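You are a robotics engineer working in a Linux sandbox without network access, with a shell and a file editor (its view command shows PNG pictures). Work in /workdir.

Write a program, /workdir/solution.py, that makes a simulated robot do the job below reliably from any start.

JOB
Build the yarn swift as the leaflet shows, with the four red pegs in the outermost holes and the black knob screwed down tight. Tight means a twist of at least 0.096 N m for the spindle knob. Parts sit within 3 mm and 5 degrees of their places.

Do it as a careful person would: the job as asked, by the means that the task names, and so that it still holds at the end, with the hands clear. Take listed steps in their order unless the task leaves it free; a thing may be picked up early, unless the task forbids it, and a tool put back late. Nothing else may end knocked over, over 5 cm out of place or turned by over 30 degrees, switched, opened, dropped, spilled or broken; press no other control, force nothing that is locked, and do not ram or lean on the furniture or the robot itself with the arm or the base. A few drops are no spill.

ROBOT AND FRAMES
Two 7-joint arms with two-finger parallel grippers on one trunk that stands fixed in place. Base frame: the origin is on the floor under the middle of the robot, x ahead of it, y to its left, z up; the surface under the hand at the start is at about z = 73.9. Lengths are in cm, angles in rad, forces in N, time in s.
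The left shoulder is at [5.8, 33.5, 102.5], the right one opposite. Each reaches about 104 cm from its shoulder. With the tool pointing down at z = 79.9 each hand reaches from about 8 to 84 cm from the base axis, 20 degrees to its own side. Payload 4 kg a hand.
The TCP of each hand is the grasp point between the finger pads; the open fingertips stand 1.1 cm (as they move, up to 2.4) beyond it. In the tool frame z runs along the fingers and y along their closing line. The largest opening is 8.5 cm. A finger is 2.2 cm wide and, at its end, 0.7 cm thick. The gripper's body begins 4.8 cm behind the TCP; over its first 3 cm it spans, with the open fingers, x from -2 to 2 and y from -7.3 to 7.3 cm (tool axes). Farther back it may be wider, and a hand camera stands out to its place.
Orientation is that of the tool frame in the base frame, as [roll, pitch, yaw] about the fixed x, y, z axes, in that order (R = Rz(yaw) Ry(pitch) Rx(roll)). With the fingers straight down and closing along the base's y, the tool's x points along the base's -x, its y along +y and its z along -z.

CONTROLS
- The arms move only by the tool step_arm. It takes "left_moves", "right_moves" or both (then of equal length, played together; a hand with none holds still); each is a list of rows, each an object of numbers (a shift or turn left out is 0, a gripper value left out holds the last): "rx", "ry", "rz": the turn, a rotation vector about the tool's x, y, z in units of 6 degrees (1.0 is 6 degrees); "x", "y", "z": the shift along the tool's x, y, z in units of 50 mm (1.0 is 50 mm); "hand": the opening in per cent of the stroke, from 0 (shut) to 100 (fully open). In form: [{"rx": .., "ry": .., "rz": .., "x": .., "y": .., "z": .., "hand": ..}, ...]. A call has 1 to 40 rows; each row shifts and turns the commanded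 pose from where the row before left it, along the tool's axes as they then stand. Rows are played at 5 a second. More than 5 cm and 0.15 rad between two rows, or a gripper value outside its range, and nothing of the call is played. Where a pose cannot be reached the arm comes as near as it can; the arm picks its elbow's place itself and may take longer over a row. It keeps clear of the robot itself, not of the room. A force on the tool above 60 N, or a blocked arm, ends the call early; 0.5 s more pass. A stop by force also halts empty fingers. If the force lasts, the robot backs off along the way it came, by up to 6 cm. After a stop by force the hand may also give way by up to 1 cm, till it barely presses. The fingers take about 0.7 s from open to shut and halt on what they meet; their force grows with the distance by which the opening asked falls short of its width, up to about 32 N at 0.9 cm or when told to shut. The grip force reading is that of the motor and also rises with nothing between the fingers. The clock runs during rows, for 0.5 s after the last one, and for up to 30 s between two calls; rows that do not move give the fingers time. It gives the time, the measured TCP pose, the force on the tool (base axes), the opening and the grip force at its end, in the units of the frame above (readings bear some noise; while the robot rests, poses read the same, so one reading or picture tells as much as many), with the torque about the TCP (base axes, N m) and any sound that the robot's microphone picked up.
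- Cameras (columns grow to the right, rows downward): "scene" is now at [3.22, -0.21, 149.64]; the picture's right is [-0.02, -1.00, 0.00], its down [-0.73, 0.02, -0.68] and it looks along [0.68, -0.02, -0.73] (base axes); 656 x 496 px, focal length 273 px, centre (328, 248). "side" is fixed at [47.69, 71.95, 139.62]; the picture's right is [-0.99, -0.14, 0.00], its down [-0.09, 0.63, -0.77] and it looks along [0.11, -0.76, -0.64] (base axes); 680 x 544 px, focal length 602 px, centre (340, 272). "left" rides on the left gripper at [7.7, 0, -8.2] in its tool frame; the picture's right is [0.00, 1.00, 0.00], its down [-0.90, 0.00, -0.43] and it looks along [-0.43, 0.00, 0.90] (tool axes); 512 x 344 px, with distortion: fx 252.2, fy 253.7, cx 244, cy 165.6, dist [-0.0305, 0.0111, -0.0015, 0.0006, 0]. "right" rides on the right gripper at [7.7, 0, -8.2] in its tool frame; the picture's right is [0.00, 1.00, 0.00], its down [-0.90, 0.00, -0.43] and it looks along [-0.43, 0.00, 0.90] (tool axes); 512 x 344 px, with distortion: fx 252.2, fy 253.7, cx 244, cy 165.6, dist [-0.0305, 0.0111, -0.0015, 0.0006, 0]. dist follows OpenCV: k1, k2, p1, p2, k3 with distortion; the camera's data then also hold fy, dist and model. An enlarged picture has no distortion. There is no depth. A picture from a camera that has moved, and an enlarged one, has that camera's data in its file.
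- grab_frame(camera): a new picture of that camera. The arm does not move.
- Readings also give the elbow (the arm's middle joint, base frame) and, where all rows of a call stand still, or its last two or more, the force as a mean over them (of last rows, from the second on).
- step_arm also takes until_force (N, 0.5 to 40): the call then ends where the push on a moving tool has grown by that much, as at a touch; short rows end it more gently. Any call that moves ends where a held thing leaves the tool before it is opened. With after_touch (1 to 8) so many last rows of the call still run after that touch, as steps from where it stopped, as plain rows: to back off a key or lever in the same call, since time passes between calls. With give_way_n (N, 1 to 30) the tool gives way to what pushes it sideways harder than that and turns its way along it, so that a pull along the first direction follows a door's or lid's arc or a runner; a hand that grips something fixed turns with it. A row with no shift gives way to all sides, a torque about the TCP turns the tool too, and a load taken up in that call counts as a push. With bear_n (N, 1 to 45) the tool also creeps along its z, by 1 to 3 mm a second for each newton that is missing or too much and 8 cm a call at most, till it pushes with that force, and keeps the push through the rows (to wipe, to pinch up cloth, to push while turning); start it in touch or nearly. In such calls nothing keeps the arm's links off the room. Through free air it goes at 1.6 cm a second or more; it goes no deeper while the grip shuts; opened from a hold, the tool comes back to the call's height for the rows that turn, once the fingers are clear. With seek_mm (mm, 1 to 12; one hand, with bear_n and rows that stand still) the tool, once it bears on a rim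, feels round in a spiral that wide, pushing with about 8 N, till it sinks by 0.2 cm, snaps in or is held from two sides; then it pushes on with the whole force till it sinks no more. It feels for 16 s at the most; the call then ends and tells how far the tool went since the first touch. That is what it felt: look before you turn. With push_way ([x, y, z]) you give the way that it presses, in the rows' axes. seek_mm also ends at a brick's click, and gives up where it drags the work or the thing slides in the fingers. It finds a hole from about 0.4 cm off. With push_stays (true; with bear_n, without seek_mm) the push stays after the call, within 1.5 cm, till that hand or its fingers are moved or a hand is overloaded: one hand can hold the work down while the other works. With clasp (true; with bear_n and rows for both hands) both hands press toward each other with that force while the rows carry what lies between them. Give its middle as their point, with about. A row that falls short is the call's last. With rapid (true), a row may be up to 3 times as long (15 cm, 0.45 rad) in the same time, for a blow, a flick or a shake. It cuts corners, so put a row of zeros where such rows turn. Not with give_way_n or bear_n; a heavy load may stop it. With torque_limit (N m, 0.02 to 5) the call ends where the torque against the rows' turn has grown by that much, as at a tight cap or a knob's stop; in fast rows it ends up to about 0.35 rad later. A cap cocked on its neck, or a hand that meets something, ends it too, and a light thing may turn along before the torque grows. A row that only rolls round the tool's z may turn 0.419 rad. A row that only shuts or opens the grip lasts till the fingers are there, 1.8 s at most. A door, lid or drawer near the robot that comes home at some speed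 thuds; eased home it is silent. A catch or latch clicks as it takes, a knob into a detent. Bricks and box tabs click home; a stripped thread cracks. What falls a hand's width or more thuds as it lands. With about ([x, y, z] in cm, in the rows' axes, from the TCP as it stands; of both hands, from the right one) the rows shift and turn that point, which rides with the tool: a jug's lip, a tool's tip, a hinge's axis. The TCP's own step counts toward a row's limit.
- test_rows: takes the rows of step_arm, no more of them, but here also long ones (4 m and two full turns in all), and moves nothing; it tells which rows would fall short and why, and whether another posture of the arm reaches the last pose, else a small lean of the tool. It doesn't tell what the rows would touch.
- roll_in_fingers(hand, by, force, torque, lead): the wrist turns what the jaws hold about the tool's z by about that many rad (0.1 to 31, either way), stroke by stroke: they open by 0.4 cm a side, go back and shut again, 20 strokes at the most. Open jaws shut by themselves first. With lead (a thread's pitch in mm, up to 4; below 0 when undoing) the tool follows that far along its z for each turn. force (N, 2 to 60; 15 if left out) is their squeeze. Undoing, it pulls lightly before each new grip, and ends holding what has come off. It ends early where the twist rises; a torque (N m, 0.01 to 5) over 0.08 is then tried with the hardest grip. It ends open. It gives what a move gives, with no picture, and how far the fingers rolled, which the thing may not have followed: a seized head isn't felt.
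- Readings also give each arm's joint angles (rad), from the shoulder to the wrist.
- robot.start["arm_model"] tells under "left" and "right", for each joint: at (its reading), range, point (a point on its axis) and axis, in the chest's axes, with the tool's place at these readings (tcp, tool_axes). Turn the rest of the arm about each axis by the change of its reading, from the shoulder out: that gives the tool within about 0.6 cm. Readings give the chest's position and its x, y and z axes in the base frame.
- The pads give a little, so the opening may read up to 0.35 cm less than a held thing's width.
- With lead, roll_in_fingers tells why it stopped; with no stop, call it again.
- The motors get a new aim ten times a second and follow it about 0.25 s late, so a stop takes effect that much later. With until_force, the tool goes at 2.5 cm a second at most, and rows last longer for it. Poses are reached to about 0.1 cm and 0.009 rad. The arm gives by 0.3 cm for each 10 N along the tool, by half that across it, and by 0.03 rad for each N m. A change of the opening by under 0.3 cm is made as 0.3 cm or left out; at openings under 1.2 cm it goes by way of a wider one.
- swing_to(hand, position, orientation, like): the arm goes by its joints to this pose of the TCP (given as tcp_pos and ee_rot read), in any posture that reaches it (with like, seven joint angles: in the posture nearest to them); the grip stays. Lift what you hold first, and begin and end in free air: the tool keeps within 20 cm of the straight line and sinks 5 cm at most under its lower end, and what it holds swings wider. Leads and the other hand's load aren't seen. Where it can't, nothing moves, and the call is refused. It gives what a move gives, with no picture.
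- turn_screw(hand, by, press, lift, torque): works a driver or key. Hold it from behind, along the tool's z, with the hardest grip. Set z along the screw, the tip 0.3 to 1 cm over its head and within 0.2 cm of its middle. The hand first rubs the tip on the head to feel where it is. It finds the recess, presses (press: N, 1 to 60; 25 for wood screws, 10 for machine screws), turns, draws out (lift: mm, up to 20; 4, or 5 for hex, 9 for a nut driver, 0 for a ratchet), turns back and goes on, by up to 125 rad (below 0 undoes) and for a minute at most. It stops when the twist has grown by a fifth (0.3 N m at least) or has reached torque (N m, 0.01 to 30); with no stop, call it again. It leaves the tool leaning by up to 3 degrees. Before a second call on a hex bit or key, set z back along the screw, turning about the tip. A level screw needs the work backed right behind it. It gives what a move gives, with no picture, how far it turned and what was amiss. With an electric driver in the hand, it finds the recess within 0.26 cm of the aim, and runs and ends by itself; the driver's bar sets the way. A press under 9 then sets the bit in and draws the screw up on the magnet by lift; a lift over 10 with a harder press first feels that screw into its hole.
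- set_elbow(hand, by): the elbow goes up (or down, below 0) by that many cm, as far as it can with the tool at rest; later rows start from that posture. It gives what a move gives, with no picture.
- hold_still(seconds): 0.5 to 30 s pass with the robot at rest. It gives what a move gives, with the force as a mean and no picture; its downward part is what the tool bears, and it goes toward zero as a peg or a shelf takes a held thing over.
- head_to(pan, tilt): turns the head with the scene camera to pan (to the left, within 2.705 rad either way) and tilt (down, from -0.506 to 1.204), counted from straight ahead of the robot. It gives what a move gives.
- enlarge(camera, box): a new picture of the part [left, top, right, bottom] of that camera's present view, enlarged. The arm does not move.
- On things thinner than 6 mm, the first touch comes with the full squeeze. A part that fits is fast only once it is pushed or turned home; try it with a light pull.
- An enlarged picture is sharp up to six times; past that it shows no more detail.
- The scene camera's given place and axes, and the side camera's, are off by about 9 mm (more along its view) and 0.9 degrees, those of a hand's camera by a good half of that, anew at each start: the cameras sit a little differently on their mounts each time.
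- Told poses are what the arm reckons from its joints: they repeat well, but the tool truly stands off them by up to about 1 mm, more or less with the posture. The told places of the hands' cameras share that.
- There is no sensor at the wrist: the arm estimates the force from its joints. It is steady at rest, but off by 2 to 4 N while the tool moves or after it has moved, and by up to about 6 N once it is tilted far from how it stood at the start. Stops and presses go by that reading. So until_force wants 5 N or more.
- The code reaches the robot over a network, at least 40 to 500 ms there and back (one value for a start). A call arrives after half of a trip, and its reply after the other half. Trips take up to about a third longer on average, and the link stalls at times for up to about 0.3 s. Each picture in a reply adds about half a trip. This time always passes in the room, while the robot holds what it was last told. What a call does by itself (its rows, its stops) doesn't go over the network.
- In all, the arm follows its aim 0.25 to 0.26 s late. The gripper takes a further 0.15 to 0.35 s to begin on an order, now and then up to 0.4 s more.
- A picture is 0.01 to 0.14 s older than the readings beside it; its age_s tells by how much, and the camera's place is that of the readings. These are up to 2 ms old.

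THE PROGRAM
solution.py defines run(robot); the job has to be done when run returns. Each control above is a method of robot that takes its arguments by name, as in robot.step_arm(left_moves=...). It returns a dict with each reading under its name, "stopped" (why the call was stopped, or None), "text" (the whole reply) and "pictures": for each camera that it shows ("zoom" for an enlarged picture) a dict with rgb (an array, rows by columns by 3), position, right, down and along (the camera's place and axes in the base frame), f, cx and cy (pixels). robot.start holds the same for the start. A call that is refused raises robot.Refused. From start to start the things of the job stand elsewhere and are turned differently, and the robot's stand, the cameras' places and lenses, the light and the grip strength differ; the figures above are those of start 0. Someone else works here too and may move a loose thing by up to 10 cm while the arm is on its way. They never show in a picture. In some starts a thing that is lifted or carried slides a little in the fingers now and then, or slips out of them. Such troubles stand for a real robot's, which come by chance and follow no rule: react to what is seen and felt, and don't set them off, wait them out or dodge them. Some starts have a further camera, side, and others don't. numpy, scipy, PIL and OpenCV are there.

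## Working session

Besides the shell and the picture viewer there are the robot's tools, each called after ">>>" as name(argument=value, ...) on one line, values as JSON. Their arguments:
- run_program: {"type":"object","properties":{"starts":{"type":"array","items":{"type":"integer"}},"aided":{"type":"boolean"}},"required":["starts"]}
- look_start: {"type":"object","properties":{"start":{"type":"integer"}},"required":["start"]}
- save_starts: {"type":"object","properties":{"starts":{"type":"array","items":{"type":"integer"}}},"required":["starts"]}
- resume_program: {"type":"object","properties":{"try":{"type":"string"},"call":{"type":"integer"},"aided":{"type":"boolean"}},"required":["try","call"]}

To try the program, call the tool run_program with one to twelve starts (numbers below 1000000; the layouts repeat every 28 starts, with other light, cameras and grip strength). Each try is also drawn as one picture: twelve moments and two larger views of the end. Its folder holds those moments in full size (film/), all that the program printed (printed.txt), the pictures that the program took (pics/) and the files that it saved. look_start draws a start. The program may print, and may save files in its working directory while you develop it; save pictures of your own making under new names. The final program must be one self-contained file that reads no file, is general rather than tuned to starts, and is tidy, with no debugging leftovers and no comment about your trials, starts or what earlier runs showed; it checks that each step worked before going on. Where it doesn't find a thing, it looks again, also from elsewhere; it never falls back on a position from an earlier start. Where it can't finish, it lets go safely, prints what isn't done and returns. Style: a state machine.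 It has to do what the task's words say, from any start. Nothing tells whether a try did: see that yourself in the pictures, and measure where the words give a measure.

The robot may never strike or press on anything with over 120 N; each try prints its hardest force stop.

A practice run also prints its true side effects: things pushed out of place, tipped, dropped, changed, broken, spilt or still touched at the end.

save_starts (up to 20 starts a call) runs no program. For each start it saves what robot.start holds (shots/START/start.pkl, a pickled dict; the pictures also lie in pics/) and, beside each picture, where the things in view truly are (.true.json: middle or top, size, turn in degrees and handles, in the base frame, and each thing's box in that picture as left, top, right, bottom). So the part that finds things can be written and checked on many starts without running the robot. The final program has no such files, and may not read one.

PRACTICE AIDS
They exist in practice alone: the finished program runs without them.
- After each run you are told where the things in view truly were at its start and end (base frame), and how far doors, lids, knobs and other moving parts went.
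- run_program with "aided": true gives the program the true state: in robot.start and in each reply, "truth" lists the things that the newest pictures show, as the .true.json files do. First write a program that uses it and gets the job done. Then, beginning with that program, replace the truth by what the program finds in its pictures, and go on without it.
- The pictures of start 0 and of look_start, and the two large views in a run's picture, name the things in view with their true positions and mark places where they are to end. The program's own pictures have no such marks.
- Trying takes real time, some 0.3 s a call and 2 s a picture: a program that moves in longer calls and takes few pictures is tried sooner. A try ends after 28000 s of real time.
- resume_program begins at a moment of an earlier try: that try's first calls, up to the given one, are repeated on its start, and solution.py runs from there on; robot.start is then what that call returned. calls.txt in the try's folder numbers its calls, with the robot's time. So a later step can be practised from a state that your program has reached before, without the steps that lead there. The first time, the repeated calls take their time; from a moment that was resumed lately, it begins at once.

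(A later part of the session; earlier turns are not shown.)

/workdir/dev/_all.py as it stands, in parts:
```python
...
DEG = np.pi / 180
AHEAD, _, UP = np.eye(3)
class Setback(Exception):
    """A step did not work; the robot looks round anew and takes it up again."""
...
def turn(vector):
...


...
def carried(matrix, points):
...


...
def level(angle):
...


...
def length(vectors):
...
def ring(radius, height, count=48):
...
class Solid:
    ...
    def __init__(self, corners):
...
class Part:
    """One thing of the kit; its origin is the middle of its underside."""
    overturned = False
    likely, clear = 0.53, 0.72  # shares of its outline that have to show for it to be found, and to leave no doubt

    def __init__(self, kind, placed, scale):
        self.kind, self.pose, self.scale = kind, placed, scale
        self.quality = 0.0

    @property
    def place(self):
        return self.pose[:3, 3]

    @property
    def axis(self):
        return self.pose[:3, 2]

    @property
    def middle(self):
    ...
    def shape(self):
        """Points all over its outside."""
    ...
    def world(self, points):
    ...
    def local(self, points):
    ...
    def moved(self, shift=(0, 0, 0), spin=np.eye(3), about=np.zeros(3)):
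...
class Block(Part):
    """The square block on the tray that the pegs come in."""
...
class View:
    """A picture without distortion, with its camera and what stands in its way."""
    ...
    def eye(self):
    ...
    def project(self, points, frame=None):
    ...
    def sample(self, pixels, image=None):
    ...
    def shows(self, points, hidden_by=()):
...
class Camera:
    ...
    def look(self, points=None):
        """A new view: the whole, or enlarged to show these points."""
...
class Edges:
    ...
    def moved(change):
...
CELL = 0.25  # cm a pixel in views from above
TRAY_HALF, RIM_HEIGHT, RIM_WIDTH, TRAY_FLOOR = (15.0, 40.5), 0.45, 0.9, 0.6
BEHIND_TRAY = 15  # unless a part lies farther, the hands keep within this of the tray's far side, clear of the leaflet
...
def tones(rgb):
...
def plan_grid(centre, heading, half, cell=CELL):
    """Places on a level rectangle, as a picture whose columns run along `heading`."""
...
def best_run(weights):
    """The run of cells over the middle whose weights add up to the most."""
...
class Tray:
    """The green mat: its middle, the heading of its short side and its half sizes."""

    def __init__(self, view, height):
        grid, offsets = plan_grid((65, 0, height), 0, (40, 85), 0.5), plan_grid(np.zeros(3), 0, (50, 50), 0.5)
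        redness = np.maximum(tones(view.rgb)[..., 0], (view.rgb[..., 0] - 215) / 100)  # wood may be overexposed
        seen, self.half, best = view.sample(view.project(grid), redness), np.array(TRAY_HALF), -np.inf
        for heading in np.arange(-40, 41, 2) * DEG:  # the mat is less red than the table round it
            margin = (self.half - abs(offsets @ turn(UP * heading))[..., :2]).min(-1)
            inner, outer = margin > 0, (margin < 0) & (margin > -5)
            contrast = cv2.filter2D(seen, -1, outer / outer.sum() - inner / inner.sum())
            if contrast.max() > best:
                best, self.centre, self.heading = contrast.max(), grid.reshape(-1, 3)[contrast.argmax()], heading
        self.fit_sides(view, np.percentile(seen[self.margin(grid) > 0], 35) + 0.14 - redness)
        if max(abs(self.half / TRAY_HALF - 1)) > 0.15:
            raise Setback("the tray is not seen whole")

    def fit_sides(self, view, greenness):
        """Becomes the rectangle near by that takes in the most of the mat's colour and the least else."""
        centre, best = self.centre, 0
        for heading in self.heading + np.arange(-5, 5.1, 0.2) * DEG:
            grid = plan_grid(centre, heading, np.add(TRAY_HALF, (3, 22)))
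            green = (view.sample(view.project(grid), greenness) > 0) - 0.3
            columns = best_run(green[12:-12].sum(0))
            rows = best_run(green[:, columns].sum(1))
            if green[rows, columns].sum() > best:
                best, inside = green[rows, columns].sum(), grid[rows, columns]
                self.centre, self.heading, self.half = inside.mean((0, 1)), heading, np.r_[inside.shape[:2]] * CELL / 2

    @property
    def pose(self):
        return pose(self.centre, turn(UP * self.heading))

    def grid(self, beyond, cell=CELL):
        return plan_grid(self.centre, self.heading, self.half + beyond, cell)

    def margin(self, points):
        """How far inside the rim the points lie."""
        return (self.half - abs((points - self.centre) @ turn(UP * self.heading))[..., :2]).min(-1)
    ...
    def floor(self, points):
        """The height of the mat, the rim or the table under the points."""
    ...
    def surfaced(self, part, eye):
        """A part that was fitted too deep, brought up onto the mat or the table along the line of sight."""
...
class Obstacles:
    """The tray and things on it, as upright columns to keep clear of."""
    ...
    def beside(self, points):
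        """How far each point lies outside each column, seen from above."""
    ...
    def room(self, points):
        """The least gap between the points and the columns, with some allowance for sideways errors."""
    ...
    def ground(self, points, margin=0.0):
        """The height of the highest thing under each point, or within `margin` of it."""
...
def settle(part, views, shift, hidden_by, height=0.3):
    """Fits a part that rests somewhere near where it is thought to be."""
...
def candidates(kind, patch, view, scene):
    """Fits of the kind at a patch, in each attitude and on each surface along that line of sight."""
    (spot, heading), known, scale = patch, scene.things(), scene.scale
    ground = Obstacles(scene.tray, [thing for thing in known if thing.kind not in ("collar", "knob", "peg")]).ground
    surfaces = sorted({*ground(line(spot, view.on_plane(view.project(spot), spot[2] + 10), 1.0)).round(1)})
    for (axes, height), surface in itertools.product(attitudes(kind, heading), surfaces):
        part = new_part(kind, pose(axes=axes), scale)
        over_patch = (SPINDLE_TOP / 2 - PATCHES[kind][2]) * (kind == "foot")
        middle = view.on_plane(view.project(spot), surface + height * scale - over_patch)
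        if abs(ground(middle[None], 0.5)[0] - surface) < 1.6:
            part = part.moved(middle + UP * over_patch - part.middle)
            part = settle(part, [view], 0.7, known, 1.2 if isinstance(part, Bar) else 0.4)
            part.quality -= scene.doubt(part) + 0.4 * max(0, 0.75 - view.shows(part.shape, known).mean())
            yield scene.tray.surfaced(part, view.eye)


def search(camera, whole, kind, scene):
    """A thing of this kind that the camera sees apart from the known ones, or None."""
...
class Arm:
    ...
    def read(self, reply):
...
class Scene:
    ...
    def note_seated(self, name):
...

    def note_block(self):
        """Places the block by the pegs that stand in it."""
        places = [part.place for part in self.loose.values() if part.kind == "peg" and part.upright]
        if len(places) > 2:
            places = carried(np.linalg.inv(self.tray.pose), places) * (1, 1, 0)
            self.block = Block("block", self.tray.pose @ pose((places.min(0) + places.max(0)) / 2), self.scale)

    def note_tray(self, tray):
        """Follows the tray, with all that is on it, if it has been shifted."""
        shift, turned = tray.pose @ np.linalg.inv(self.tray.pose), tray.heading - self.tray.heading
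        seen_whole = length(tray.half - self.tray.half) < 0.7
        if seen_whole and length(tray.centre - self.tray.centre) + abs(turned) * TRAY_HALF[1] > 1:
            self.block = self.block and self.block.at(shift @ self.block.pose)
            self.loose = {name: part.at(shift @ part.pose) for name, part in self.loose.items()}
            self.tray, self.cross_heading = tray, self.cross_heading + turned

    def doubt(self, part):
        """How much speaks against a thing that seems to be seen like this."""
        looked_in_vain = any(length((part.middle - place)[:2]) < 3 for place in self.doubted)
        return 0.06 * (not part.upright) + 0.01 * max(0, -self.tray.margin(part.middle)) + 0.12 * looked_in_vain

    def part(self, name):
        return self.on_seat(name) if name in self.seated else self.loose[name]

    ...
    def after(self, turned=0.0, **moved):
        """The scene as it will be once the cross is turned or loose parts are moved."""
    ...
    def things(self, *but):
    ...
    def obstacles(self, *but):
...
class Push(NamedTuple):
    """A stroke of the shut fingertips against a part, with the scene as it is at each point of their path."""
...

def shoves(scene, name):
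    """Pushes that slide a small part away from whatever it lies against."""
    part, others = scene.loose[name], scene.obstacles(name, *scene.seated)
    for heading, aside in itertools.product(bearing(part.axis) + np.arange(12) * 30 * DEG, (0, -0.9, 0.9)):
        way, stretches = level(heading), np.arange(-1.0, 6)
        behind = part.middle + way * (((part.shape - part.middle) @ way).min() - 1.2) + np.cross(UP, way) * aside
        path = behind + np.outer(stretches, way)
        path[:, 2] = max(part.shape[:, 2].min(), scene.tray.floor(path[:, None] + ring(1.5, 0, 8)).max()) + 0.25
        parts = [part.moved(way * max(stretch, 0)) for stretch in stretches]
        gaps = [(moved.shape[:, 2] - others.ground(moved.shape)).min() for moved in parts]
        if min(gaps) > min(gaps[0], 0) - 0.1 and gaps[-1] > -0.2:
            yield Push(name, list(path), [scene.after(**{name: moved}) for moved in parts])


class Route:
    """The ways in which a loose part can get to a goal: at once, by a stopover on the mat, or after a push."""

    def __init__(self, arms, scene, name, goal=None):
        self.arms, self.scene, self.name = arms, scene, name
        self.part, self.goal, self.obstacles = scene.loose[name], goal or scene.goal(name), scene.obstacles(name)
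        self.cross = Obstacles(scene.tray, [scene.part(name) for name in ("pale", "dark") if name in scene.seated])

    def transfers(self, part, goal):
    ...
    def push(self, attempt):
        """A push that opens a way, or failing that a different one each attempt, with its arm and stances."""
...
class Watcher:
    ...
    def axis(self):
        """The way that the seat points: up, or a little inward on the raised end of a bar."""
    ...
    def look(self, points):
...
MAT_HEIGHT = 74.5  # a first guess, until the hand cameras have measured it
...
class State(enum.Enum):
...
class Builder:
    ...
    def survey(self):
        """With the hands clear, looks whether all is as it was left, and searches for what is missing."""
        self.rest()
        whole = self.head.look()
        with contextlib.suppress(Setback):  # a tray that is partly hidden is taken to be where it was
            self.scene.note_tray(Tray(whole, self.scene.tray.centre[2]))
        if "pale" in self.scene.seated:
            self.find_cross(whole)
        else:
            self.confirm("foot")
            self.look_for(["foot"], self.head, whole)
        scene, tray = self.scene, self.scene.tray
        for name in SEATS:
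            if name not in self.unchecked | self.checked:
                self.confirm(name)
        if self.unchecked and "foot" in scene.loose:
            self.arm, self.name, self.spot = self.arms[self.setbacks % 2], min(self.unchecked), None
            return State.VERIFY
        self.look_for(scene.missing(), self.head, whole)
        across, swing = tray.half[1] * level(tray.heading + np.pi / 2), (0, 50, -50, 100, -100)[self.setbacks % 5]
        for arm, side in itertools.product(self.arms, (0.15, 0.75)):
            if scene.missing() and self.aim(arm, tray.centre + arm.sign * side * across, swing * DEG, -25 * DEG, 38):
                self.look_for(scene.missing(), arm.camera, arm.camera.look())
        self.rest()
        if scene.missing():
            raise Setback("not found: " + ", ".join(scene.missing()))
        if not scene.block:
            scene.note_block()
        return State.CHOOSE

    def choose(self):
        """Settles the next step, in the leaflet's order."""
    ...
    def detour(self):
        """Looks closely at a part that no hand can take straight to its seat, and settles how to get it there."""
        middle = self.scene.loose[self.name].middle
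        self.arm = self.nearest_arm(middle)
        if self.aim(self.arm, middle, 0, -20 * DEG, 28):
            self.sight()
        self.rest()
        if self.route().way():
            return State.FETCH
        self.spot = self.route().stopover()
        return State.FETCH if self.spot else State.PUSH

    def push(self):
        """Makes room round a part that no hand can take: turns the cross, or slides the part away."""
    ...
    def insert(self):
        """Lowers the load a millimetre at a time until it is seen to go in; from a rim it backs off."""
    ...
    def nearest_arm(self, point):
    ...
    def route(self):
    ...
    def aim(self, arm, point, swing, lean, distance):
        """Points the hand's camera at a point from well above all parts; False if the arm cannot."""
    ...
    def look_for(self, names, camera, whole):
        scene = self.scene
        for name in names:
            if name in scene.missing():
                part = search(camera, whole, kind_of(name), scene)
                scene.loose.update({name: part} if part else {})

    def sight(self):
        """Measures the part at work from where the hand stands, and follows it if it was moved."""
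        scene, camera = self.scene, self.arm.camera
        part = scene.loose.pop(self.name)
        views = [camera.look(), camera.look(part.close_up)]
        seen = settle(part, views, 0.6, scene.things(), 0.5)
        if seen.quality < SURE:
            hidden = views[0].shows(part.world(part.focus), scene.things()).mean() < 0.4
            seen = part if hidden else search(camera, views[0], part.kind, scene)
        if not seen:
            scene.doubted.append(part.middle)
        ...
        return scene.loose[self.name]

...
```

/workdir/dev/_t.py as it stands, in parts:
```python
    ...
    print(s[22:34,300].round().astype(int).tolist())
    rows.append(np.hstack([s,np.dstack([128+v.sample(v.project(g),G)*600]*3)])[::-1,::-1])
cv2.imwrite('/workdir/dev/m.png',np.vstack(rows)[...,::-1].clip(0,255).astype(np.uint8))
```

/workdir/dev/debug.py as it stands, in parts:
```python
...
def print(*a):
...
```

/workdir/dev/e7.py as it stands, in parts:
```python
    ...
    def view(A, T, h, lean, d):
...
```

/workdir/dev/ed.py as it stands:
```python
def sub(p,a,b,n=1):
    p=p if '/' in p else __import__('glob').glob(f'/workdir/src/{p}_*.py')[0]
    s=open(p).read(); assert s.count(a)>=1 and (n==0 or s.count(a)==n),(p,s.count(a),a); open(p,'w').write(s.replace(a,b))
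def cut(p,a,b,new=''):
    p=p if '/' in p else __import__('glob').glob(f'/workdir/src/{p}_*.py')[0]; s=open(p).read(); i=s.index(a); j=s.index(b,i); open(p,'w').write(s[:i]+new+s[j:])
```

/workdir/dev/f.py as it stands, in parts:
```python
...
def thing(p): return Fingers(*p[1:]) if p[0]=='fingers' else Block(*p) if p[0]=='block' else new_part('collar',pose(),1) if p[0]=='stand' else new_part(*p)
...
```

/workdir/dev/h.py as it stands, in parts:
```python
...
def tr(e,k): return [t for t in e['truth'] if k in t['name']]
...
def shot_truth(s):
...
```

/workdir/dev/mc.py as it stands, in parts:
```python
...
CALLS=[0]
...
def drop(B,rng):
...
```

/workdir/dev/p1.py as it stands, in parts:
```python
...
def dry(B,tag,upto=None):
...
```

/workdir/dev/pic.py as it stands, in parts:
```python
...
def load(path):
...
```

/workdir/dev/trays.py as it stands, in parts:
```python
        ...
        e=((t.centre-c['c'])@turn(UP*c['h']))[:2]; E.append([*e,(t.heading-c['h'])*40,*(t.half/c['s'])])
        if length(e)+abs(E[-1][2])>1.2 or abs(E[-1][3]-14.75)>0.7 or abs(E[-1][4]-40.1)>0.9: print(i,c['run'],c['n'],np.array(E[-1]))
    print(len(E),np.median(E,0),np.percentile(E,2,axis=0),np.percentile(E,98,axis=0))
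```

View /workdir/dev/m.png

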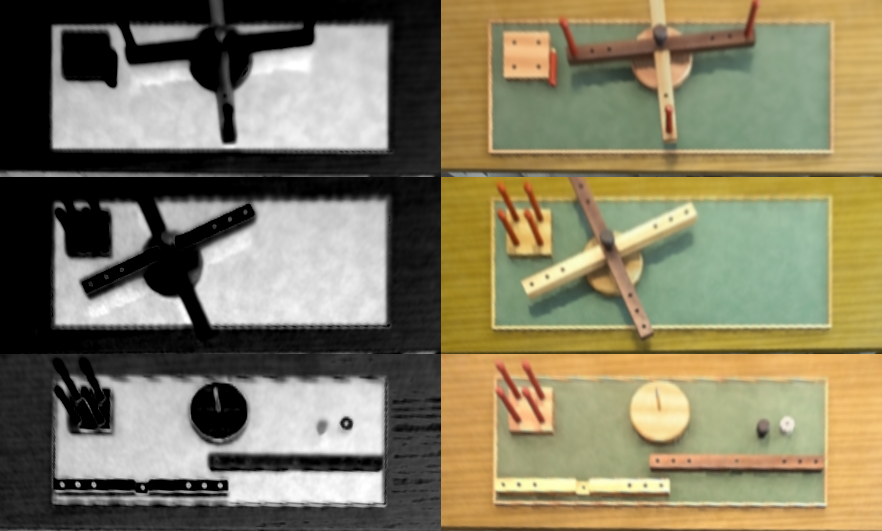

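```bash
cd /workdir && python3 - <<'E'
import sys; sys.path.insert(0,'dev')
from ed import *
cut('e','''    def __init__(self, view, height):
        grid, offsets''','''    @property
    def pose(self):''','''    def __init__(self, view, height):
        self.centre, self.heading, self.half = np.array([65, 0, height]), 0.0, np.array(TRAY_HALF)
        glare = cv2.dilate(view.rgb[..., 0], np.ones((3, 3))) > 225
        redness = np.where(glare, 0.3, np.minimum(tones(view.rgb)[..., 0], 0.4))  # the mat is less red than all wood
        self.fit_middle(view, -redness)
        for step in (self.fit_middle, self.fit_sides):
            on_mat = view.sample(view.project(self.grid(0)), redness)
            step(view, np.percentile(on_mat, 30) + 0.13 > redness)
        if max(abs(self.half / TRAY_HALF - 1)) > 0.15:
            raise Setback("the tray is not seen whole")

    def fit_middle(self, view, green):
        """Moves to where a rectangle of the mat's size stands out most from what is round it."""
        grid, offsets = plan_grid(self.centre, 0, (40, 85), 0.5), plan_grid(np.zeros(3), 0, (50, 50), 0.5)
        seen, best = view.sample(view.project(grid), green.astype(np.float32)), 0
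        for heading in np.arange(-40, 41, 2) * DEG:
            margin = (self.half - abs(offsets @ turn(UP * heading))[..., :2]).min(-1)
            inner, outer = margin > 0, (margin < 0) & (margin > -5)
            contrast = cv2.filter2D(seen, -1, inner / inner.sum() - outer / outer.sum())
            if contrast.max() > best:
                best, self.centre, self.heading = contrast.max(), grid.reshape(-1, 3)[contrast.argmax()], heading

    def fit_sides(self, view, green):
        """Becomes the rectangle near by that takes in the most green and the least else."""
        centre, best = self.centre, 0
        for heading in self.heading + np.arange(-5, 5.1, 0.2) * DEG:
            grid = plan_grid(centre, heading, np.add(TRAY_HALF, (3, 15)))
            votes = view.sample(view.project(grid), green.astype(np.float32)) - 0.3
            columns = best_run(votes.sum(0))
            rows = best_run(votes[:, columns].sum(1))
            if votes[rows, columns].sum() > best:
                best, inside = votes[rows, columns].sum(), grid[rows, columns]
                self.centre, self.heading, self.half = inside.mean((0, 1)), heading, np.r_[inside.shape[:2]] * CELL / 2

''')
E
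sed -i 's/E\[-1\]\[3\]-14.75)>0.7/E[-1][3]-14.6)>0.6/' dev/trays.py; (timeout 550 python3 dev/trays.py test 0 > /tmp/a0 & timeout 550 python3 dev/trays.py test 1 > /tmp/a1; wait; cat /tmp/a0 /tmp/a1 | tail -30)
```

```text
276 041_start185 53 the tray is not seen whole
278 041_start185 168 the tray is not seen whole
223 [ 0.28  0.13 -0.14 14.57 40.  ] [ 0.12 -0.09 -0.42 14.33 39.81] [ 0.57  0.37  0.28 15.02 40.41]
277 041_start185 92 the tray is not seen whole
279 041_start185 196 the tray is not seen whole
223 [ 0.28  0.13 -0.14 14.56 40.  ] [ 0.12 -0.09 -0.42 14.33 39.81] [ 0.57  0.37  0.28 15.02 40.44]
```

```bash
cd /workdir && sed -i 's/128+v.sample(v.project(g),G)\*600/v.sample(v.project(g),G.astype(np.float32))*255/' dev/_t.py && python3 dev/_t.py 276
```

```text
coarse [ 0.28 -0.22] 0.0
[14.12 32.5 ]
[[135, 87, 54], [134, 88, 55], [129, 85, 54], [122, 80, 50], [110, 71, 42], [109, 73, 46], [117, 84, 57], [133, 102, 73], [133, 106, 78], [123, 101, 75], [101, 87, 64], [84, 77, 56]]
```

View /workdir/dev/m.png

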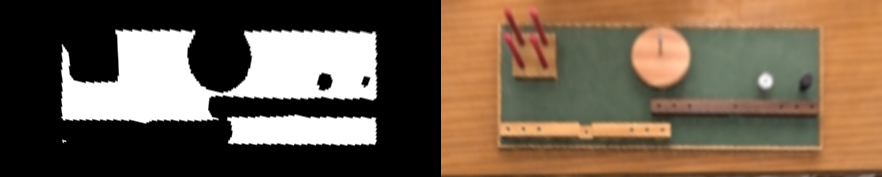

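```bash
cd /workdir && python3 - <<'E'
import sys; sys.path.insert(0,'dev')
from ed import *
sub('e','np.add(TRAY_HALF, (3, 15))','np.add(TRAY_HALF, (2, 4))')
sub('e','green.astype(np.float32)) - 0.3','green.astype(np.float32)) - 0.2')
E
cat > dev/tray0.py <<'E'
"""tray in the saved starts' head pictures (uncalibrated, hands in the way)"""
exec(open('/workdir/dev/h.py').read()); np.set_printoptions(precision=1,suppress=True)
E=[]
for n in sorted(int(x) for x in os.listdir('/workdir/shots')):
    st=pickle.load(open(f'/workdir/shots/{n}/start.pkl','rb')); f=tr(shot_truth(n),'foot')[0]; h=(f['yaw']+90)*DEG; c=np.array(f['centre'])-6*level(h)
    v=View(st['pictures']['scene'],types.SimpleNamespace(name='scene',error=np.eye(4),hidden_by=[]))
    try: t=Tray(v,MAT_HEIGHT)
    except Setback as x: print(n,x); continue
    e=np.r_[((t.centre-c)@turn(UP*h))[:2],(t.heading-h)/DEG,t.half]; E.append(e)
    if length(e[:3])>6: print(n,e)
print(len(E),np.min(E,0),np.max(E,0))
E
(timeout 550 python3 dev/trays.py test > /tmp/a0 & timeout 550 python3 dev/tray0.py > /tmp/a1 2>&1; wait; cat /tmp/a0 /tmp/a1 | tail -30)
```

```text
386 040_start37 87 [ 0.6   0.05 -0.14 15.27 40.47]
387 040_start37 160 [ 0.6   0.05 -0.14 15.27 40.47]
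388 040_start37 188 [ 0.6   0.05 -0.14 15.27 40.47]
389 040_start37 221 [ 0.6   0.05 -0.14 15.27 40.47]
450 [ 0.33  0.13 -0.14 14.69 40.09] [ 0.09 -0.11 -0.42 14.33 39.93] [ 0.57  0.37  0.28 15.14 40.47]
37 [-39.   64.6  -4.4  17.1  44.6]
41 the tray is not seen whole
97 [-12.6 -12.   23.   17.1  34.5]
102 [-63.2  -3.  -15.   17.1  44.6]
118 [-36.   87.   -8.   17.1  44.6]
119 [-63.2 -12.  -15.   13.8  34.5] [ 4.4 87.  23.  17.1 44.6]
```

```bash
cd /workdir && cat > dev/tray1.py <<'E'
"""margin of the true peak in the coarse tray search"""
exec(open('/workdir/dev/h.py').read()); np.set_printoptions(precision=2,suppress=True)
f='/workdir/dev/cache/first.pkl'
if not os.path.exists(f):
    C=[]
    for d in sorted(glob.glob('/workdir/runs/0[234]*/log00.pkl')):
        L=pickle.load(open(d,'rb')); T=[t for e in L[:30] for t in e[2].get('truth',[]) if 'foot' in t['name']]
        W=[e for e in L[:20] if e[0]=='enlarge' and e[1]['camera']=='scene' and e[1]['box'][2]-e[1]['box'][0]>600]
        if T and W and any(e[0]=='head_to' for e in L[:20]): C.append((d.split('/')[-2],W[0][2]['pictures']['zoom'],T[0]))
    pickle.dump(list({c[0][4:]:c for c in C}.values()),open(f,'wb'))
def cases():
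    if sys.argv[1]=='runs':
        for n,p,t in pickle.load(open(f,'rb')): yield n,{**p,'rgb':cv2.imdecode(p['png'],1)},t
    else:
        for n in sorted(int(x) for x in os.listdir('/workdir/shots')): yield n,pickle.load(open(f'/workdir/shots/{n}/start.pkl','rb'))['pictures']['scene'],tr(shot_truth(n),'foot')[0]
R=[];N=[]
for n,p,t in cases():
    h=(t['yaw']+90)*DEG; c=np.array(t['centre'])-6*level(h)
    v=View(p,types.SimpleNamespace(name='scene',error=np.eye(4),hidden_by=[])); T=tones(v.rgb); glare=cv2.dilate(v.rgb[...,0],np.ones((3,3)))>225
    grid,offsets=plan_grid(np.array([65,0,74.5]),0,(40,85),1.),plan_grid(np.zeros(3),0,(50,50),1.); near=length((grid-c)[...,:2])<14
    zone=(abs(grid[...,0]-62)<22)&(abs(grid[...,1])<45)
    m=np.maximum(T[...,0],T[...,1]+0.12)
    feats=[T[...,0],np.where(glare,.3,np.minimum(T[...,0],.4)),np.where(glare,.3,np.minimum(m,.3)),np.where(glare,.2,np.minimum(m,.2))]; r=[]
    for ft in feats:
        seen=v.sample(v.project(grid),-ft.astype(np.float32)); best=[]
        for heading in np.arange(-40,41,4)*DEG:
            margin=(np.array(TRAY_HALF)-abs(offsets@turn(UP*heading))[...,:2]).min(-1); inner,outer=margin>0,(margin<0)&(margin>-5)
            best.append(cv2.filter2D(seen,-1,inner/inner.sum()-outer/outer.sum()))
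        b=np.max(best,0); loc=abs((grid-c)@turn(UP*h)); far=(loc[...,0]>15)|(loc[...,1]>40)
        r+=[b[far].max()/b[near].max(),b[far&zone].max()/b[near].max()]
    R.append(r);N.append(n)
R=np.array(R); print(len(R),'median',np.median(R,0),'p90',np.percentile(R,90,axis=0),'max',R.max(0),[N[i] for i in R.argmax(0)])
E
(timeout 550 python3 dev/tray1.py runs > /tmp/a0 2>&1 & timeout 550 python3 dev/tray1.py shots > /tmp/a1 2>&1; wait; cat /tmp/a0 /tmp/a1 | tail -30)
```

```text
63 median [0.61 0.52 0.6  0.55 0.56 0.53 0.54 0.52] p90 [0.68 0.65 0.69 0.65 0.69 0.63 0.61 0.58] max [0.84 0.76 0.81 0.71 0.85 0.69 0.88 0.62] ['033_start4', '033_start9', '030_start41', '033_start13', '033_start4', '040_start159', '033_start4', '040_start159']
120 median [0.63 0.49 0.6  0.5  0.54 0.48 0.53 0.48] p90 [0.77 0.61 0.74 0.61 0.7  0.61 0.62 0.55] max [1.31 0.74 1.23 0.78 1.13 0.84 0.8  0.72] [102, 9, 102, 90, 102, 90, 75, 90]
```

```bash
cd /workdir && python3 - <<'E'
import sys; sys.path.insert(0,'dev')
from ed import *
cut('e','''    def __init__(self, view, height):
        self.centre''','''    def fit_sides''','''    def __init__(self, view, height):
        self.centre, self.heading, self.half = WORK_PLACE + UP * height, 0.0, np.array(TRAY_HALF)
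        glare = cv2.dilate(view.rgb[..., 0], np.ones((3, 3))) > 225
        off_green = np.minimum((tones(view.rgb)[..., :2] + (0, 0.12)).max(-1) + glare, 0.2)
        self.fit_middle(view, -off_green)
        for step in (self.fit_middle, self.fit_sides):
            mat = np.percentile(view.sample(view.project(self.grid(0)), off_green), 30)
            step(view, off_green < (mat + 0.2) / 2)
        if max(abs(self.half / TRAY_HALF - 1)) > 0.13:
            raise Setback("the tray is not seen whole")

    def fit_middle(self, view, green):
        """Moves to where, within the arms' reach, a rectangle of the mat's size stands out most."""
        grid = plan_grid(WORK_PLACE + UP * self.centre[2], 0, (40, 85), 0.5)
        seen, best = view.sample(view.project(grid), green.astype(np.float32)), 0
        in_reach = (abs(grid - WORK_PLACE)[..., :2] < (24, 48)).all(-1)
        for heading in np.arange(-40, 41, 2) * DEG:
            margin = (self.half - abs(plan_grid(np.zeros(3), -heading, (50, 50), 0.5))[..., :2]).min(-1)
            inner, outer = margin > 0, (margin < 0) & (margin > -5)
            contrast = cv2.filter2D(seen, -1, inner / inner.sum() - outer / outer.sum()) * in_reach
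            if contrast.max() > best:
                best, self.centre, self.heading = contrast.max(), grid.reshape(-1, 3)[contrast.argmax()], heading

''')
sub('e','''TRAY_HALF, RIM_HEIGHT''','''WORK_PLACE = np.array([62.0, 0.0, 0.0])  # the middle of what both arms reach
TRAY_HALF, RIM_HEIGHT''')
E
grep -n "def sample" -A8 src/c_fit.py
cat > dev/tray0.py <<'E'
"""tray in first head pictures (uncalibrated)"""
exec(open('/workdir/dev/tray1.py').read().split('R=[];N=[]')[0])
E=[]
for n,p,f in cases():
    h=(f['yaw']+90)*DEG; c=np.array(f['centre'])-6*level(h)
    v=View(p,types.SimpleNamespace(name='scene',error=np.eye(4),hidden_by=[]))
    try: t=Tray(v,MAT_HEIGHT)
    except Setback as x: print(n,x); continue
    e=np.r_[((t.centre-c)@turn(UP*h))[:2],(t.heading-h)/DEG,t.half]; E.append(e)
    if length(e[:3])>7: print(n,e)
print(len(E),np.min(E,0),np.max(E,0))
E
(timeout 550 python3 dev/trays.py test > /tmp/a0 2>&1 & (timeout 250 python3 dev/tray0.py runs; timeout 300 python3 dev/tray0.py shots) > /tmp/a1 2>&1; wait; cat /tmp/a0 /tmp/a1 | tail -30)
```

```text
37:    def sample(self, pixels, image=None):
38-        return cv2.remap(self.rgb if image is None else image, pixels.astype(np.float32), None,
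39-                         cv2.INTER_LINEAR, borderMode=cv2.BORDER_REPLICATE)
40-
41-    def shows(self, points, hidden_by=()):
42-        pixels = self.project(points)
43-        shown = (self.depth(points) > 3) & np.all((pixels > 3) & (pixels < self.size - 4), axis=1)
44-        for thing in (*self.hidden_by, *hidden_by):
45-            if shown.any():
275 041_start184 2429 [ 0.21  0.09  0.   15.24 40.55]
339 040_start145 56 [ 0.25  0.11 -0.42 15.22 40.22]
340 040_start145 91 [ 0.25  0.11 -0.42 15.22 40.22]
341 040_start145 159 [ 0.25  0.11 -0.42 15.22 40.22]
342 040_start145 234 [ 0.27  0.09 -0.42 15.22 40.22]
343 040_start145 306 [ 0.25  0.05 -0.42 15.22 40.22]
344 040_start145 373 [ 0.25  0.05 -0.42 15.22 40.22]
345 040_start145 400 [ 0.25 -0.02 -0.42 15.22 40.34]
346 040_start145 500 [ 0.32 -0.03 -0.42 15.22 40.34]
347 040_start145 653 [ 0.33  0.1  -0.42 15.22 40.22]
348 040_start145 756 [ 0.32 -0.03 -0.42 15.22 40.34]
349 040_start145 850 [ 0.32 -0.03 -0.42 15.22 40.34]
374 040_start159 53 [ 0.51 -0.15 -0.14 15.81 40.86]
375 040_start159 92 [ 0.64 -0.15 -0.14 15.93 40.86]
376 040_start159 165 [ 0.51 -0.15 -0.14 15.81 40.86]
377 040_start159 240 [ 0.46 -0.27  0.14 15.93 40.86]
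378 040_start159 312 [ 0.39 -0.24  0.14 15.93 40.86]
379 040_start159 380 [ 0.39 -0.24  0.14 15.93 40.86]
380 040_start159 407 [ 0.39 -0.2   0.14 15.93 40.74]
381 040_start159 558 [ 0.3  -0.25  0.28 15.93 40.86]
382 040_start159 652 [ 0.38 -0.26  0.14 15.93 40.86]
383 040_start159 749 [ 0.38 -0.26  0.14 15.93 40.86]
384 040_start159 850 [ 0.47 -0.33  0.14 15.93 40.86]
387 040_start37 160 [ 0.6   0.05 -0.42 15.27 40.47]
443 040_start99 268 [ 0.55  0.19  0.   15.23 40.41]
447 040_start99 639 [ 0.55  0.19  0.   15.23 40.41]
450 [ 0.33  0.14 -0.14 14.86 40.28] [ 0.19 -0.15 -0.42 14.53 40.06] [ 0.6   0.34  0.28 15.81 40.86]
63 [-3.43 -2.51 -2.   14.25 39.  ] [ 4.19  2.77  2.   15.88 42.62]
129 the tray is not seen whole
119 [-3.12 -3.97 -5.6  14.12 38.25] [ 4.37  3.04  1.6  16.12 42.62]
```

```bash
cd /workdir && python3 - <<'E'
import sys; sys.path.insert(0,'dev')
from ed import *
sub('e','step(view, off_green < (mat + 0.2) / 2)','step(view, off_green < mat + min(0.13, (0.2 - mat) / 2))')
E
cat > dev/_u.py <<'E'
exec(open('/workdir/dev/h.py').read()); np.set_printoptions(precision=2,suppress=True)
p=pickle.load(open(f'/workdir/shots/129/start.pkl','rb'))['pictures']['scene']
v=View(p,types.SimpleNamespace(name='scene',error=np.eye(4),hidden_by=[]))
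_fs=Tray.fit_sides
def fs(self,view,g):
    print(self.centre,self.heading); _fs(self,view,g); print(self.half); cv2.imwrite('/workdir/dev/m.png',np.hstack([v.rgb[200:420,130:530,::-1],np.dstack([g*255]*3)[200:420,130:530]]).astype(np.uint8))
Tray.fit_sides=fs
Tray(v,74.5)
E
python3 dev/_u.py 2>&1 | head -3;  (timeout 550 python3 dev/trays.py test 0 > /tmp/a0 & timeout 550 python3 dev/trays.py test 1 > /tmp/a1; wait; cat /tmp/a0 /tmp/a1 | tail -12)
```

```text
[63.  19.  74.5] 0.24434609527920614
[14.38 31.75]
Traceback (most recent call last):
269 041_start184 2099 [ 0.21  0.09  0.   15.24 40.55]
275 041_start184 2429 [ 0.21  0.09  0.   15.24 40.55]
343 040_start145 306 [ 0.19  0.1  -0.42 15.22 40.22]
375 040_start159 92 [ 0.51 -0.15 -0.14 15.81 40.86]
377 040_start159 240 [ 0.34 -0.14  0.14 15.81 40.74]
379 040_start159 380 [ 0.39 -0.24  0.14 15.93 40.86]
381 040_start159 558 [ 0.3  -0.25  0.28 15.93 40.86]
383 040_start159 749 [ 0.38 -0.26  0.14 15.93 40.86]
387 040_start37 160 [ 0.6   0.05 -0.42 15.27 40.47]
443 040_start99 268 [ 0.55  0.19  0.   15.23 40.41]
447 040_start99 639 [ 0.55  0.19  0.   15.23 40.41]
225 [ 0.33  0.13 -0.14 14.76 40.22] [ 0.16 -0.13 -0.42 14.52 40.06] [ 0.58  0.34  0.28 15.55 40.65]
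```

View /workdir/dev/m.png

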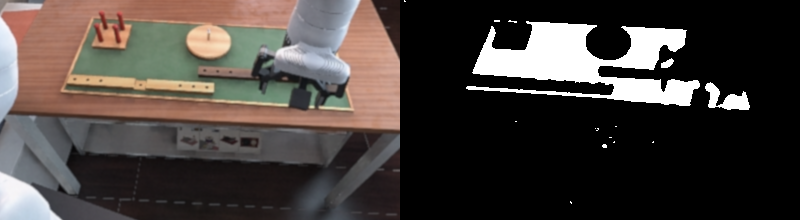

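```bash
cd /workdir && python3 - <<'E'
import sys; sys.path.insert(0,'dev')
from ed import *
cut('e','''        off_green = np.minimum(''','''        if max(abs(self.half''','''        red, blue = np.moveaxis(tones(view.rgb), -1, 0)[:2] + glare
        self.fit_middle(view, -np.minimum(np.maximum(red, blue + 0.12), 0.2))
        for step in (self.fit_middle, self.fit_sides):
            mat = view.project(self.grid(0))
            step(view, (red < np.percentile(view.sample(mat, red), 30) + 0.13)
                 & (blue < np.percentile(view.sample(mat, blue), 60) + 0.15))
''')
E
(timeout 550 python3 dev/trays.py test > /tmp/a0 2>&1 & (timeout 250 python3 dev/tray0.py runs; timeout 300 python3 dev/tray0.py shots) > /tmp/a1 2>&1; wait; cat /tmp/a0 /tmp/a1 | tail -12); sed -n 40,148p src/b_parts.py
```

```text
386 040_start37 87 [ 0.6   0.05 -0.14 15.27 40.47]
387 040_start37 160 [ 0.6   0.05 -0.14 15.27 40.47]
388 040_start37 188 [ 0.6   0.05 -0.14 15.27 40.47]
389 040_start37 221 [ 0.6   0.05 -0.14 15.27 40.47]
450 [ 0.33  0.13 -0.14 14.69 40.09] [ 0.09 -0.11 -0.42 14.33 39.93] [ 0.57  0.37  0.28 15.14 40.47]
63 [-3.43 -2.64 -1.8  13.88 38.62] [ 4.19  2.77  2.   16.   42.5 ]
93 the tray is not seen whole
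129 the tray is not seen whole
118 [-2.93 -3.73 -2.6  13.88 38.  ] [ 4.43  2.49  2.   16.5  42.5 ]
    def middle(self):
        return self.world(UP * self.height / 2)

    @property
    def upright(self):
        return self.axis[2] > 0.998

    @property
    def shape(self):
        """Points all over its outside."""
        return self.world(self.skin)

    @property
    def close_up(self):
        """What a close look at it has to show."""
        return np.vstack([self.world(self.focus), around(self.middle, max(3.0, self.height / 2))])

    def at(self, placed):
        twin = copy.copy(self)
        twin.pose = placed
        return twin

    def world(self, points):
        return carried(self.pose, np.asarray(points) * self.scale)

    def local(self, points):
        return carried(np.linalg.inv(self.pose), points) / self.scale

    def moved(self, shift=(0, 0, 0), spin=np.eye(3), about=np.zeros(3)):
        return self.at(pose(about + shift - spin @ about, spin) @ self.pose)

    def gripped(self, tool):
        """The part as it lies once the tool's pads have squared and centred it."""
        closing = tool[:3, 1]
        return self.moved(closing * ((tool[:3, 3] - self.middle) @ closing),
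                          turn(np.cross(self.flank(closing), closing)), self.middle)

    def hides(self, eye, points):
        eye, points = self.local(eye), self.local(points)
        return np.any([solid.blocks(eye, points, 0.15) for solid in self.solids], axis=0)


class Turned(Part):
    """The foot, the collar, the knob or a peg."""
    SOLIDS = {kind: [Solid(np.vstack([ring(*point) for point in piece])) for piece in pieces]
              for kind, pieces in PROFILES.items()}

    def __init__(self, kind, placed, scale):
        super().__init__(kind, placed, scale)
        self.solids, self.height = self.SOLIDS[kind], PROFILES[kind][-1][-1][1]
        rings = [ring(radius, height, 8 + int(5 * radius)) for piece in PROFILES[kind]
                 for lower, upper in zip(piece, piece[1:]) for radius, height in line(lower, upper, 1.5)]
        self.skin = np.vstack([np.zeros(3), *rings])
        self.focus = self.skin[self.skin[:, 2] < 3]

    def columns(self):
        """What it takes up, seen from above: rows of two end points, a radius and the height of the top."""
        return [[*self.world(UP * piece[0][1])[:2], *self.world(UP * piece[-1][1])[:2],
                 max(piece)[0] * self.scale, self.world(solid.corners)[:, 2].max()]
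                for piece, solid in zip(PROFILES[self.kind], self.solids)]

    def headings(self):
        """The headings with which a hand can hold it, its axis lying flat between the pads."""
        if abs(self.axis[2]) > 0.99:
            return np.arange(36) * 10 * DEG
        return bearing(self.axis) + np.array([0, np.pi])

    def flank(self, closing):
        """The way that the side faces on which a pad closes."""
        return closing - self.axis * (self.axis @ closing)

    def tipped(self, heading):
        return tipping(self.axis, heading)

    def outline(self, view):
        """Points on the edges that the view should show, and the edges' directions."""
        eye = self.local(view.eye)
        points, tangents = [], []
        for solid in self.solids:
            pixels = view.project(self.world(solid.corners)).astype(np.float32)
            order = cv2.convexHull(pixels, returnPoints=False).ravel()
            order = np.r_[order, order[0]]
            run = np.r_[0, np.cumsum(length(np.diff(pixels[order], axis=0)))]
            marks = np.linspace(0, run[-1], int(np.clip(run[-1] / 4, 24, 140)), endpoint=False)
            side = np.searchsorted(run, marks, "right") - 1
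            first, step = solid.corners[order[side]], np.diff(solid.corners[order], axis=0)[side]
            rim = first + step * ((marks - run[side]) / np.diff(run)[side])[:, None]
            free = np.ones(len(rim), bool)
            for other in self.solids:
                if other is not solid:
                    free &= ~other.blocks(eye, rim, 0.02, beyond=9.0)
            points.append(rim[free])
            tangents.append(step[free])
        if self.kind == "collar" and not 0 < eye[2] < COLLAR_HEIGHT:
            bore = ring(BORE_RADIUS, COLLAR_HEIGHT - 0.05 if eye[2] > 0 else 0.05, 36)
            points.append(bore)
            tangents.append(np.cross(UP, bore))
        if self.kind == "peg" and eye[2] - PEG_HEIGHT > 0.4 * length(eye[:2]):
            crown = ring(0.49, PEG_HEIGHT, 30)
            points.append(crown)
            tangents.append(np.cross(UP, crown))
        return np.vstack(points), np.vstack(tangents)


class Bar(Part):
    """One of the two arms, along its x axis: "pale" is notched above, "dark" below."""
    height = BAR_HEIGHT
    likely, clear = 0.68, 0.88  # other things have straight edges too
    solids = [Solid(list(itertools.product((-BAR_LENGTH / 2, BAR_LENGTH / 2),
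```

```bash
cd /workdir && python3 - <<'E'
import sys; sys.path.insert(0,'dev')
from ed import *
cut('h','    def note_block(self):','    def note_tray','''    def note_block(self):
        """Places the block by the pegs that stand in it, and forgets any that seemed to lie inside it."""
        places = [part.place for part in self.loose.values() if part.kind == "peg" and part.upright]
        if len(places) > 2 and not self.block:
            places = carried(np.linalg.inv(self.tray.pose), places) * (1, 1, 0)
            self.block = Block("block", self.tray.pose @ pose((places.min(0) + places.max(0)) / 2), self.scale)
            self.loose = {name: part for name, part in self.loose.items() if not self.buries(part)}

''')
cut('h','    def doubt(self, part):','    def part(self','''    def buries(self, part):
        solid = [thing for thing in self.things(part.kind) if thing.kind in ("block", "foot")]
        return Obstacles(self.tray, solid).ground(part.middle[None], -0.4)[0] > part.middle[2] + 0.1

    def doubt(self, part, eye):
        """How much speaks against a thing that seems to be seen like this."""
        looked_in_vain = any(length((part.middle - place)[:2]) < 3 for place in self.doubted)
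        seen_twice = any(length(np.cross(part.middle - eye, other.middle - eye)) < 1.2 * length(part.middle - eye)
                         for other in self.things() if other.kind == part.kind)
        return (0.06 * (not part.upright) + 0.01 * max(0, -self.tray.margin(part.middle)) + 0.12 * looked_in_vain
                + 0.5 * seen_twice + 0.25 * self.buries(part))

''')
sub('e','''            part = settle(part, [view], 0.7, known, 1.2 if isinstance(part, Bar) else 0.4)
            part.quality -= scene.doubt(part) + 0.4 * max(0, 0.75 - view.shows(part.shape, known).mean())
            yield scene.tray.surfaced(part, view.eye)
''','''            part = scene.tray.surfaced(settle(part, [view], 0.7, known, 1.2 if isinstance(part, Bar) else 0.4), view.eye)
            part.quality -= scene.doubt(part, view.eye) + 0.4 * max(0, 0.75 - view.shows(part.shape, known).mean())
            yield part
'''.replace('''            part = scene.tray.surfaced(settle(part, [view], 0.7, known, 1.2 if isinstance(part, Bar) else 0.4), view.eye)
''','''            part = settle(part, [view], 0.7, known, 1.2 if isinstance(part, Bar) else 0.4)
            part = scene.tray.surfaced(part, view.eye)
'''))
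sub('k','''        if not scene.block:
            scene.note_block()
''','')
sub('k','''                scene.loose.update({name: part} if part else {})
''','''                scene.loose.update({name: part} if part else {})
        scene.note_block()
''')
sub('k','''            hidden = views[0].shows(part.world(part.focus), scene.things()).mean() < 0.4
            seen = part if hidden else search(camera, views[0], part.kind, scene)
''','''            seen = search(camera, views[0], part.kind, scene)
''')
sub('k','''        middle = self.scene.loose[self.name].middle
        self.arm = self.nearest_arm(middle)
        if self.aim(self.arm, middle, 0, -20 * DEG, 28):
            self.sight()
''','''        part = self.scene.loose[self.name]
        self.arm = self.nearest_arm(part.middle)
        for swing, lean in ((0, -20), (60, -10), (-60, -10), (0, -40)):
            if (self.aim(self.arm, part.middle, swing * DEG, lean * DEG, 28)
                    and self.arm.camera.look().shows(part.shape, self.scene.things(self.name)).mean() > 0.5):
                self.sight()
                break
''')
cut('i','def shoves(','class Route','''def shoves(scene, name):
    """Pushes that slide a small part away from whatever it lies against, or along that and past it."""
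    part, others = scene.loose[name], scene.obstacles(name, *scene.seated)
    for heading, far in itertools.product(scene.tray.heading + np.arange(24) * 15 * DEG, (5, 9)):
        way, stretches = level(heading), np.arange(-0.5, far + 1)
        parts = [part.moved(way * max(stretch, 0)) for stretch in stretches]
        rooms = [min(others.room(moved.shape), scene.tray.margin(moved.shape).min(), 0) for moved in parts]
        for aside in (0, -0.9, 0.9) if min(rooms) > rooms[0] - 0.15 else ():
            behind = part.middle + way * (((part.shape - part.middle) @ way).min() - 1.2) + np.cross(UP, way) * aside
            path = behind + np.outer(stretches, way)
            path[:, 2] = max(part.shape[:, 2].min(), scene.tray.floor(path[:, None] + ring(1.5, 0, 8)).max()) + 0.25
            yield Push(name, list(path), [scene.after(**{name: moved}) for moved in parts])


''')
E
cat > dev/mc2.py <<'E'
"""mc2.py KIND A:B [v]: plans for parts that have rolled against something"""
import sys; ARGS=sys.argv[1:]; sys.argv=['x']
exec(open('/workdir/dev/mc.py').read().split("if sys.argv[0]")[0])
def rolled(B,rng):
    S=B.scene; low=Obstacles(S.tray,[t for t in S.things(B.name,*S.seated)])
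    def gap(q): return min(low.beside(q.shape).min()+0.2,S.tray.margin(q.shape).min()+0.1)
    while True:
        q=drop(B,rng)
        if gap(q)<0: continue
        way=np.cross(UP,q.axis)*rng.choice([-1,1]) if abs(q.axis[2])<.5 else level(rng.random()*7)
        for k in range(100):
            if gap(q.moved(way*.1))<0: break
            q=q.moved(way*.1)
        else: continue
        for k in range(600):
            t=q.moved(way*.03+rng.normal(size=3)*(.02,.02,0),turn(UP*rng.normal()*.02),q.middle)
            if gap(t)>=0: q=t
        return q
kind=ARGS[0]; T=collections.Counter()
for it in range(*map(int,ARGS[1].split(':'))):
    n=it%20; B=world(n); f=f'/workdir/dev/cache/m2{kind}{n}.pkl'
    if not os.path.exists(f): dry(B,None,kind); pickle.dump((B.scene,B.name),open(f,'wb'))
    B.scene,B.name=pickle.load(open(f,'rb')); S=B.scene; B.spot=None; rng=np.random.default_rng(it); B.aim=lambda *a: False
    if kind=='peg':
        for k in range(rng.integers(4)): S.note_seated(B.name); B.choose()
    S.loose[B.name]=q=rolled(B,rng); out=[]; t0=time.time(); CALLS[0]=0
    try:
        for _ in range(10):
            st=B.choose()
            if st is State.END or not B.name.startswith(kind) or st is State.TIGHTEN: break
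            if st is State.DETOUR: st=B.detour()
            if st.name=='PUSH': P=B.route().push(B.steps)[0]; out.append('turn' if P.name=='pale' else 'push'); B.scene=S=P.scenes[-1]; continue
            if B.spot: S.loose[B.name]=B.spot; out.append('stop')
            else: S.note_seated(B.name)
        else: out.append('LOOP')
    except Setback as x: out.append('FAIL')
    T[' '.join(out)]+=1
    if 'v' in ARGS or len(out)>3 or out and out[-1][0] in 'FL':
        print(it,n,' '.join(out),'at',q.middle[:2],'foot %.0f'%length((q.middle-S.loose['foot'].place)[:2]),'block',S.block.local(q.middle)[:2],'axis',(q.axis@S.tray.pose[:3,:3]),'margin %.1f'%S.tray.margin(q.shape).min(),'%.0fs'%(time.time()-t0),flush=True)
print(T)
E
(timeout 560 python3 dev/mc2.py peg 0:25 > /tmp/a0 2>&1 & timeout 560 python3 dev/mc2.py peg 25:50 > /tmp/a1 2>&1; wait; cat /tmp/a0 /tmp/a1 | tail -30)
```

```text
3 3 turn turn push push at [70.3 23.8] foot 26 block [ 2. -6.] axis [-1. -0.  0.] margin 2.0 13s
4 4 turn push turn stop at [58.3 -9.4] foot 10 block [ -4.8 -29.3] axis [0.4 0.9 0. ] margin 10.1 14s
5 5 turn turn turn turn turn turn turn turn turn LOOP at [72.  20.1] foot 19 block [ 3.5 -6. ] axis [1.  0.1 0. ] margin 0.3 32s
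7 7 push turn turn turn turn turn turn turn turn turn LOOP at [74.5  7.4] foot 14 block [  7.5 -20.2] axis [-0. -1.  0.] margin -0.1 24s
8 8 turn turn turn turn turn turn turn turn turn LOOP at [68.7 -8.4] foot 9 block [  7.2 -37. ] axis [-0.  1.  0.] margin -0.1 25s
12 12 push push turn push stop at [83.7 23.2] foot 16 block [  7.6 -24.8] axis [-0. -1.  0.] margin -0.1 16s
14 14 turn push turn push turn at [60.  12.7] foot 8 block [ -4.6 -24.9] axis [-0.8 -0.6  0. ] margin 9.3 23s
20 0 turn turn turn push turn stop at [61.9 19.1] foot 8 block [ -8.2 -11.7] axis [ 1. -0.  0.] margin 9.0 19s
22 2 turn turn turn turn turn turn turn turn turn turn LOOP at [60.1  9.9] foot 8 block [-8.1 -7.6] axis [-1. -0.  0.] margin 9.6 36s
23 3 push turn push turn turn turn turn LOOP at [73.3 10.1] foot 15 block [  7.5 -18.7] axis [-0. -1.  0.] margin -0.1 21s
Counter({'turn stop': 5, 'stop': 3, '': 3, 'turn turn turn turn turn turn turn turn turn LOOP': 2, 'push stop': 2, 'push turn stop': 1, 'turn turn push push': 1, 'turn push turn stop': 1, 'push turn turn turn turn turn turn turn turn turn LOOP': 1, 'push push turn push stop': 1, 'turn push turn push turn': 1, 'push': 1, 'turn turn turn push turn stop': 1, 'turn turn turn turn turn turn turn turn turn turn LOOP': 1, 'push turn push turn turn turn turn LOOP': 1})
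30 10 push turn push stop at [79.2  9.6] foot 15 block [  7.1 -17.3] axis [-0.  1.  0.] margin -0.1 10s
31 11 turn turn turn turn turn turn turn turn turn LOOP at [64.9 25.1] foot 25 block [ 2.6 -6. ] axis [1. 0. 0.] margin 1.4 39s
32 12 push turn push turn stop at [60.3 29.2] foot 8 block [-14.7 -15.7] axis [0.6 0.8 0. ] margin 3.8 11s
35 15 turn turn turn turn turn turn turn LOOP at [70.6 26.3] foot 8 block [  1.  -23.9] axis [ 1.  -0.2  0. ] margin 2.7 22s
36 16 turn push turn push turn at [58.  25.4] foot 8 block [ -3.9 -24.1] axis [0.9 0.5 0. ] margin 8.4 22s
38 18 turn turn turn turn turn turn turn LOOP at [58.4 48.6] foot 34 block [-5.9  2. ] axis [0.1 1.  0. ] margin 2.3 29s
39 19 turn turn turn turn turn turn turn turn turn turn LOOP at [64.2 36.1] foot 15 block [-4.  -5.9] axis [ 0.9 -0.4  0. ] margin 8.4 44s
41 1 turn turn turn turn turn turn turn turn turn LOOP at [71.2  3.3] foot 8 block [  1.2 -16.3] axis [-0.1  1.   0. ] margin 6.0 27s
43 3 turn turn turn turn turn turn turn turn turn LOOP at [61.5 -8.9] foot 8 block [ -0.4 -39.2] axis [1.  0.1 0. ] margin 4.4 39s
47 7 turn turn turn turn turn turn turn LOOP at [69.  22.5] foot 25 block [-0.6 -6.1] axis [ 1. -0.  0.] margin 4.6 32s
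48 8 turn turn push turn push turn stop LOOP at [59.7  4.4] foot 8 block [ -2.  -23.8] axis [1.  0.2 0. ] margin 5.6 24s
49 9 turn turn turn turn turn turn turn LOOP at [70.3 32.8] foot 8 block [ -3.8 -13.4] axis [ 0.8 -0.7  0. ] margin 8.3 23s
Counter({'stop': 6, 'turn turn turn turn turn turn turn LOOP': 4, 'turn turn turn turn turn turn turn turn turn LOOP': 3, 'turn push': 1, 'turn': 1, 'push turn push stop': 1, 'push turn push turn stop': 1, '': 1, 'turn push turn push turn': 1, 'turn turn turn turn turn turn turn turn turn turn LOOP': 1, 'push turn stop': 1, 'push': 1, 'turn push stop': 1, 'turn stop': 1, 'turn turn push turn push turn stop LOOP': 1})
```

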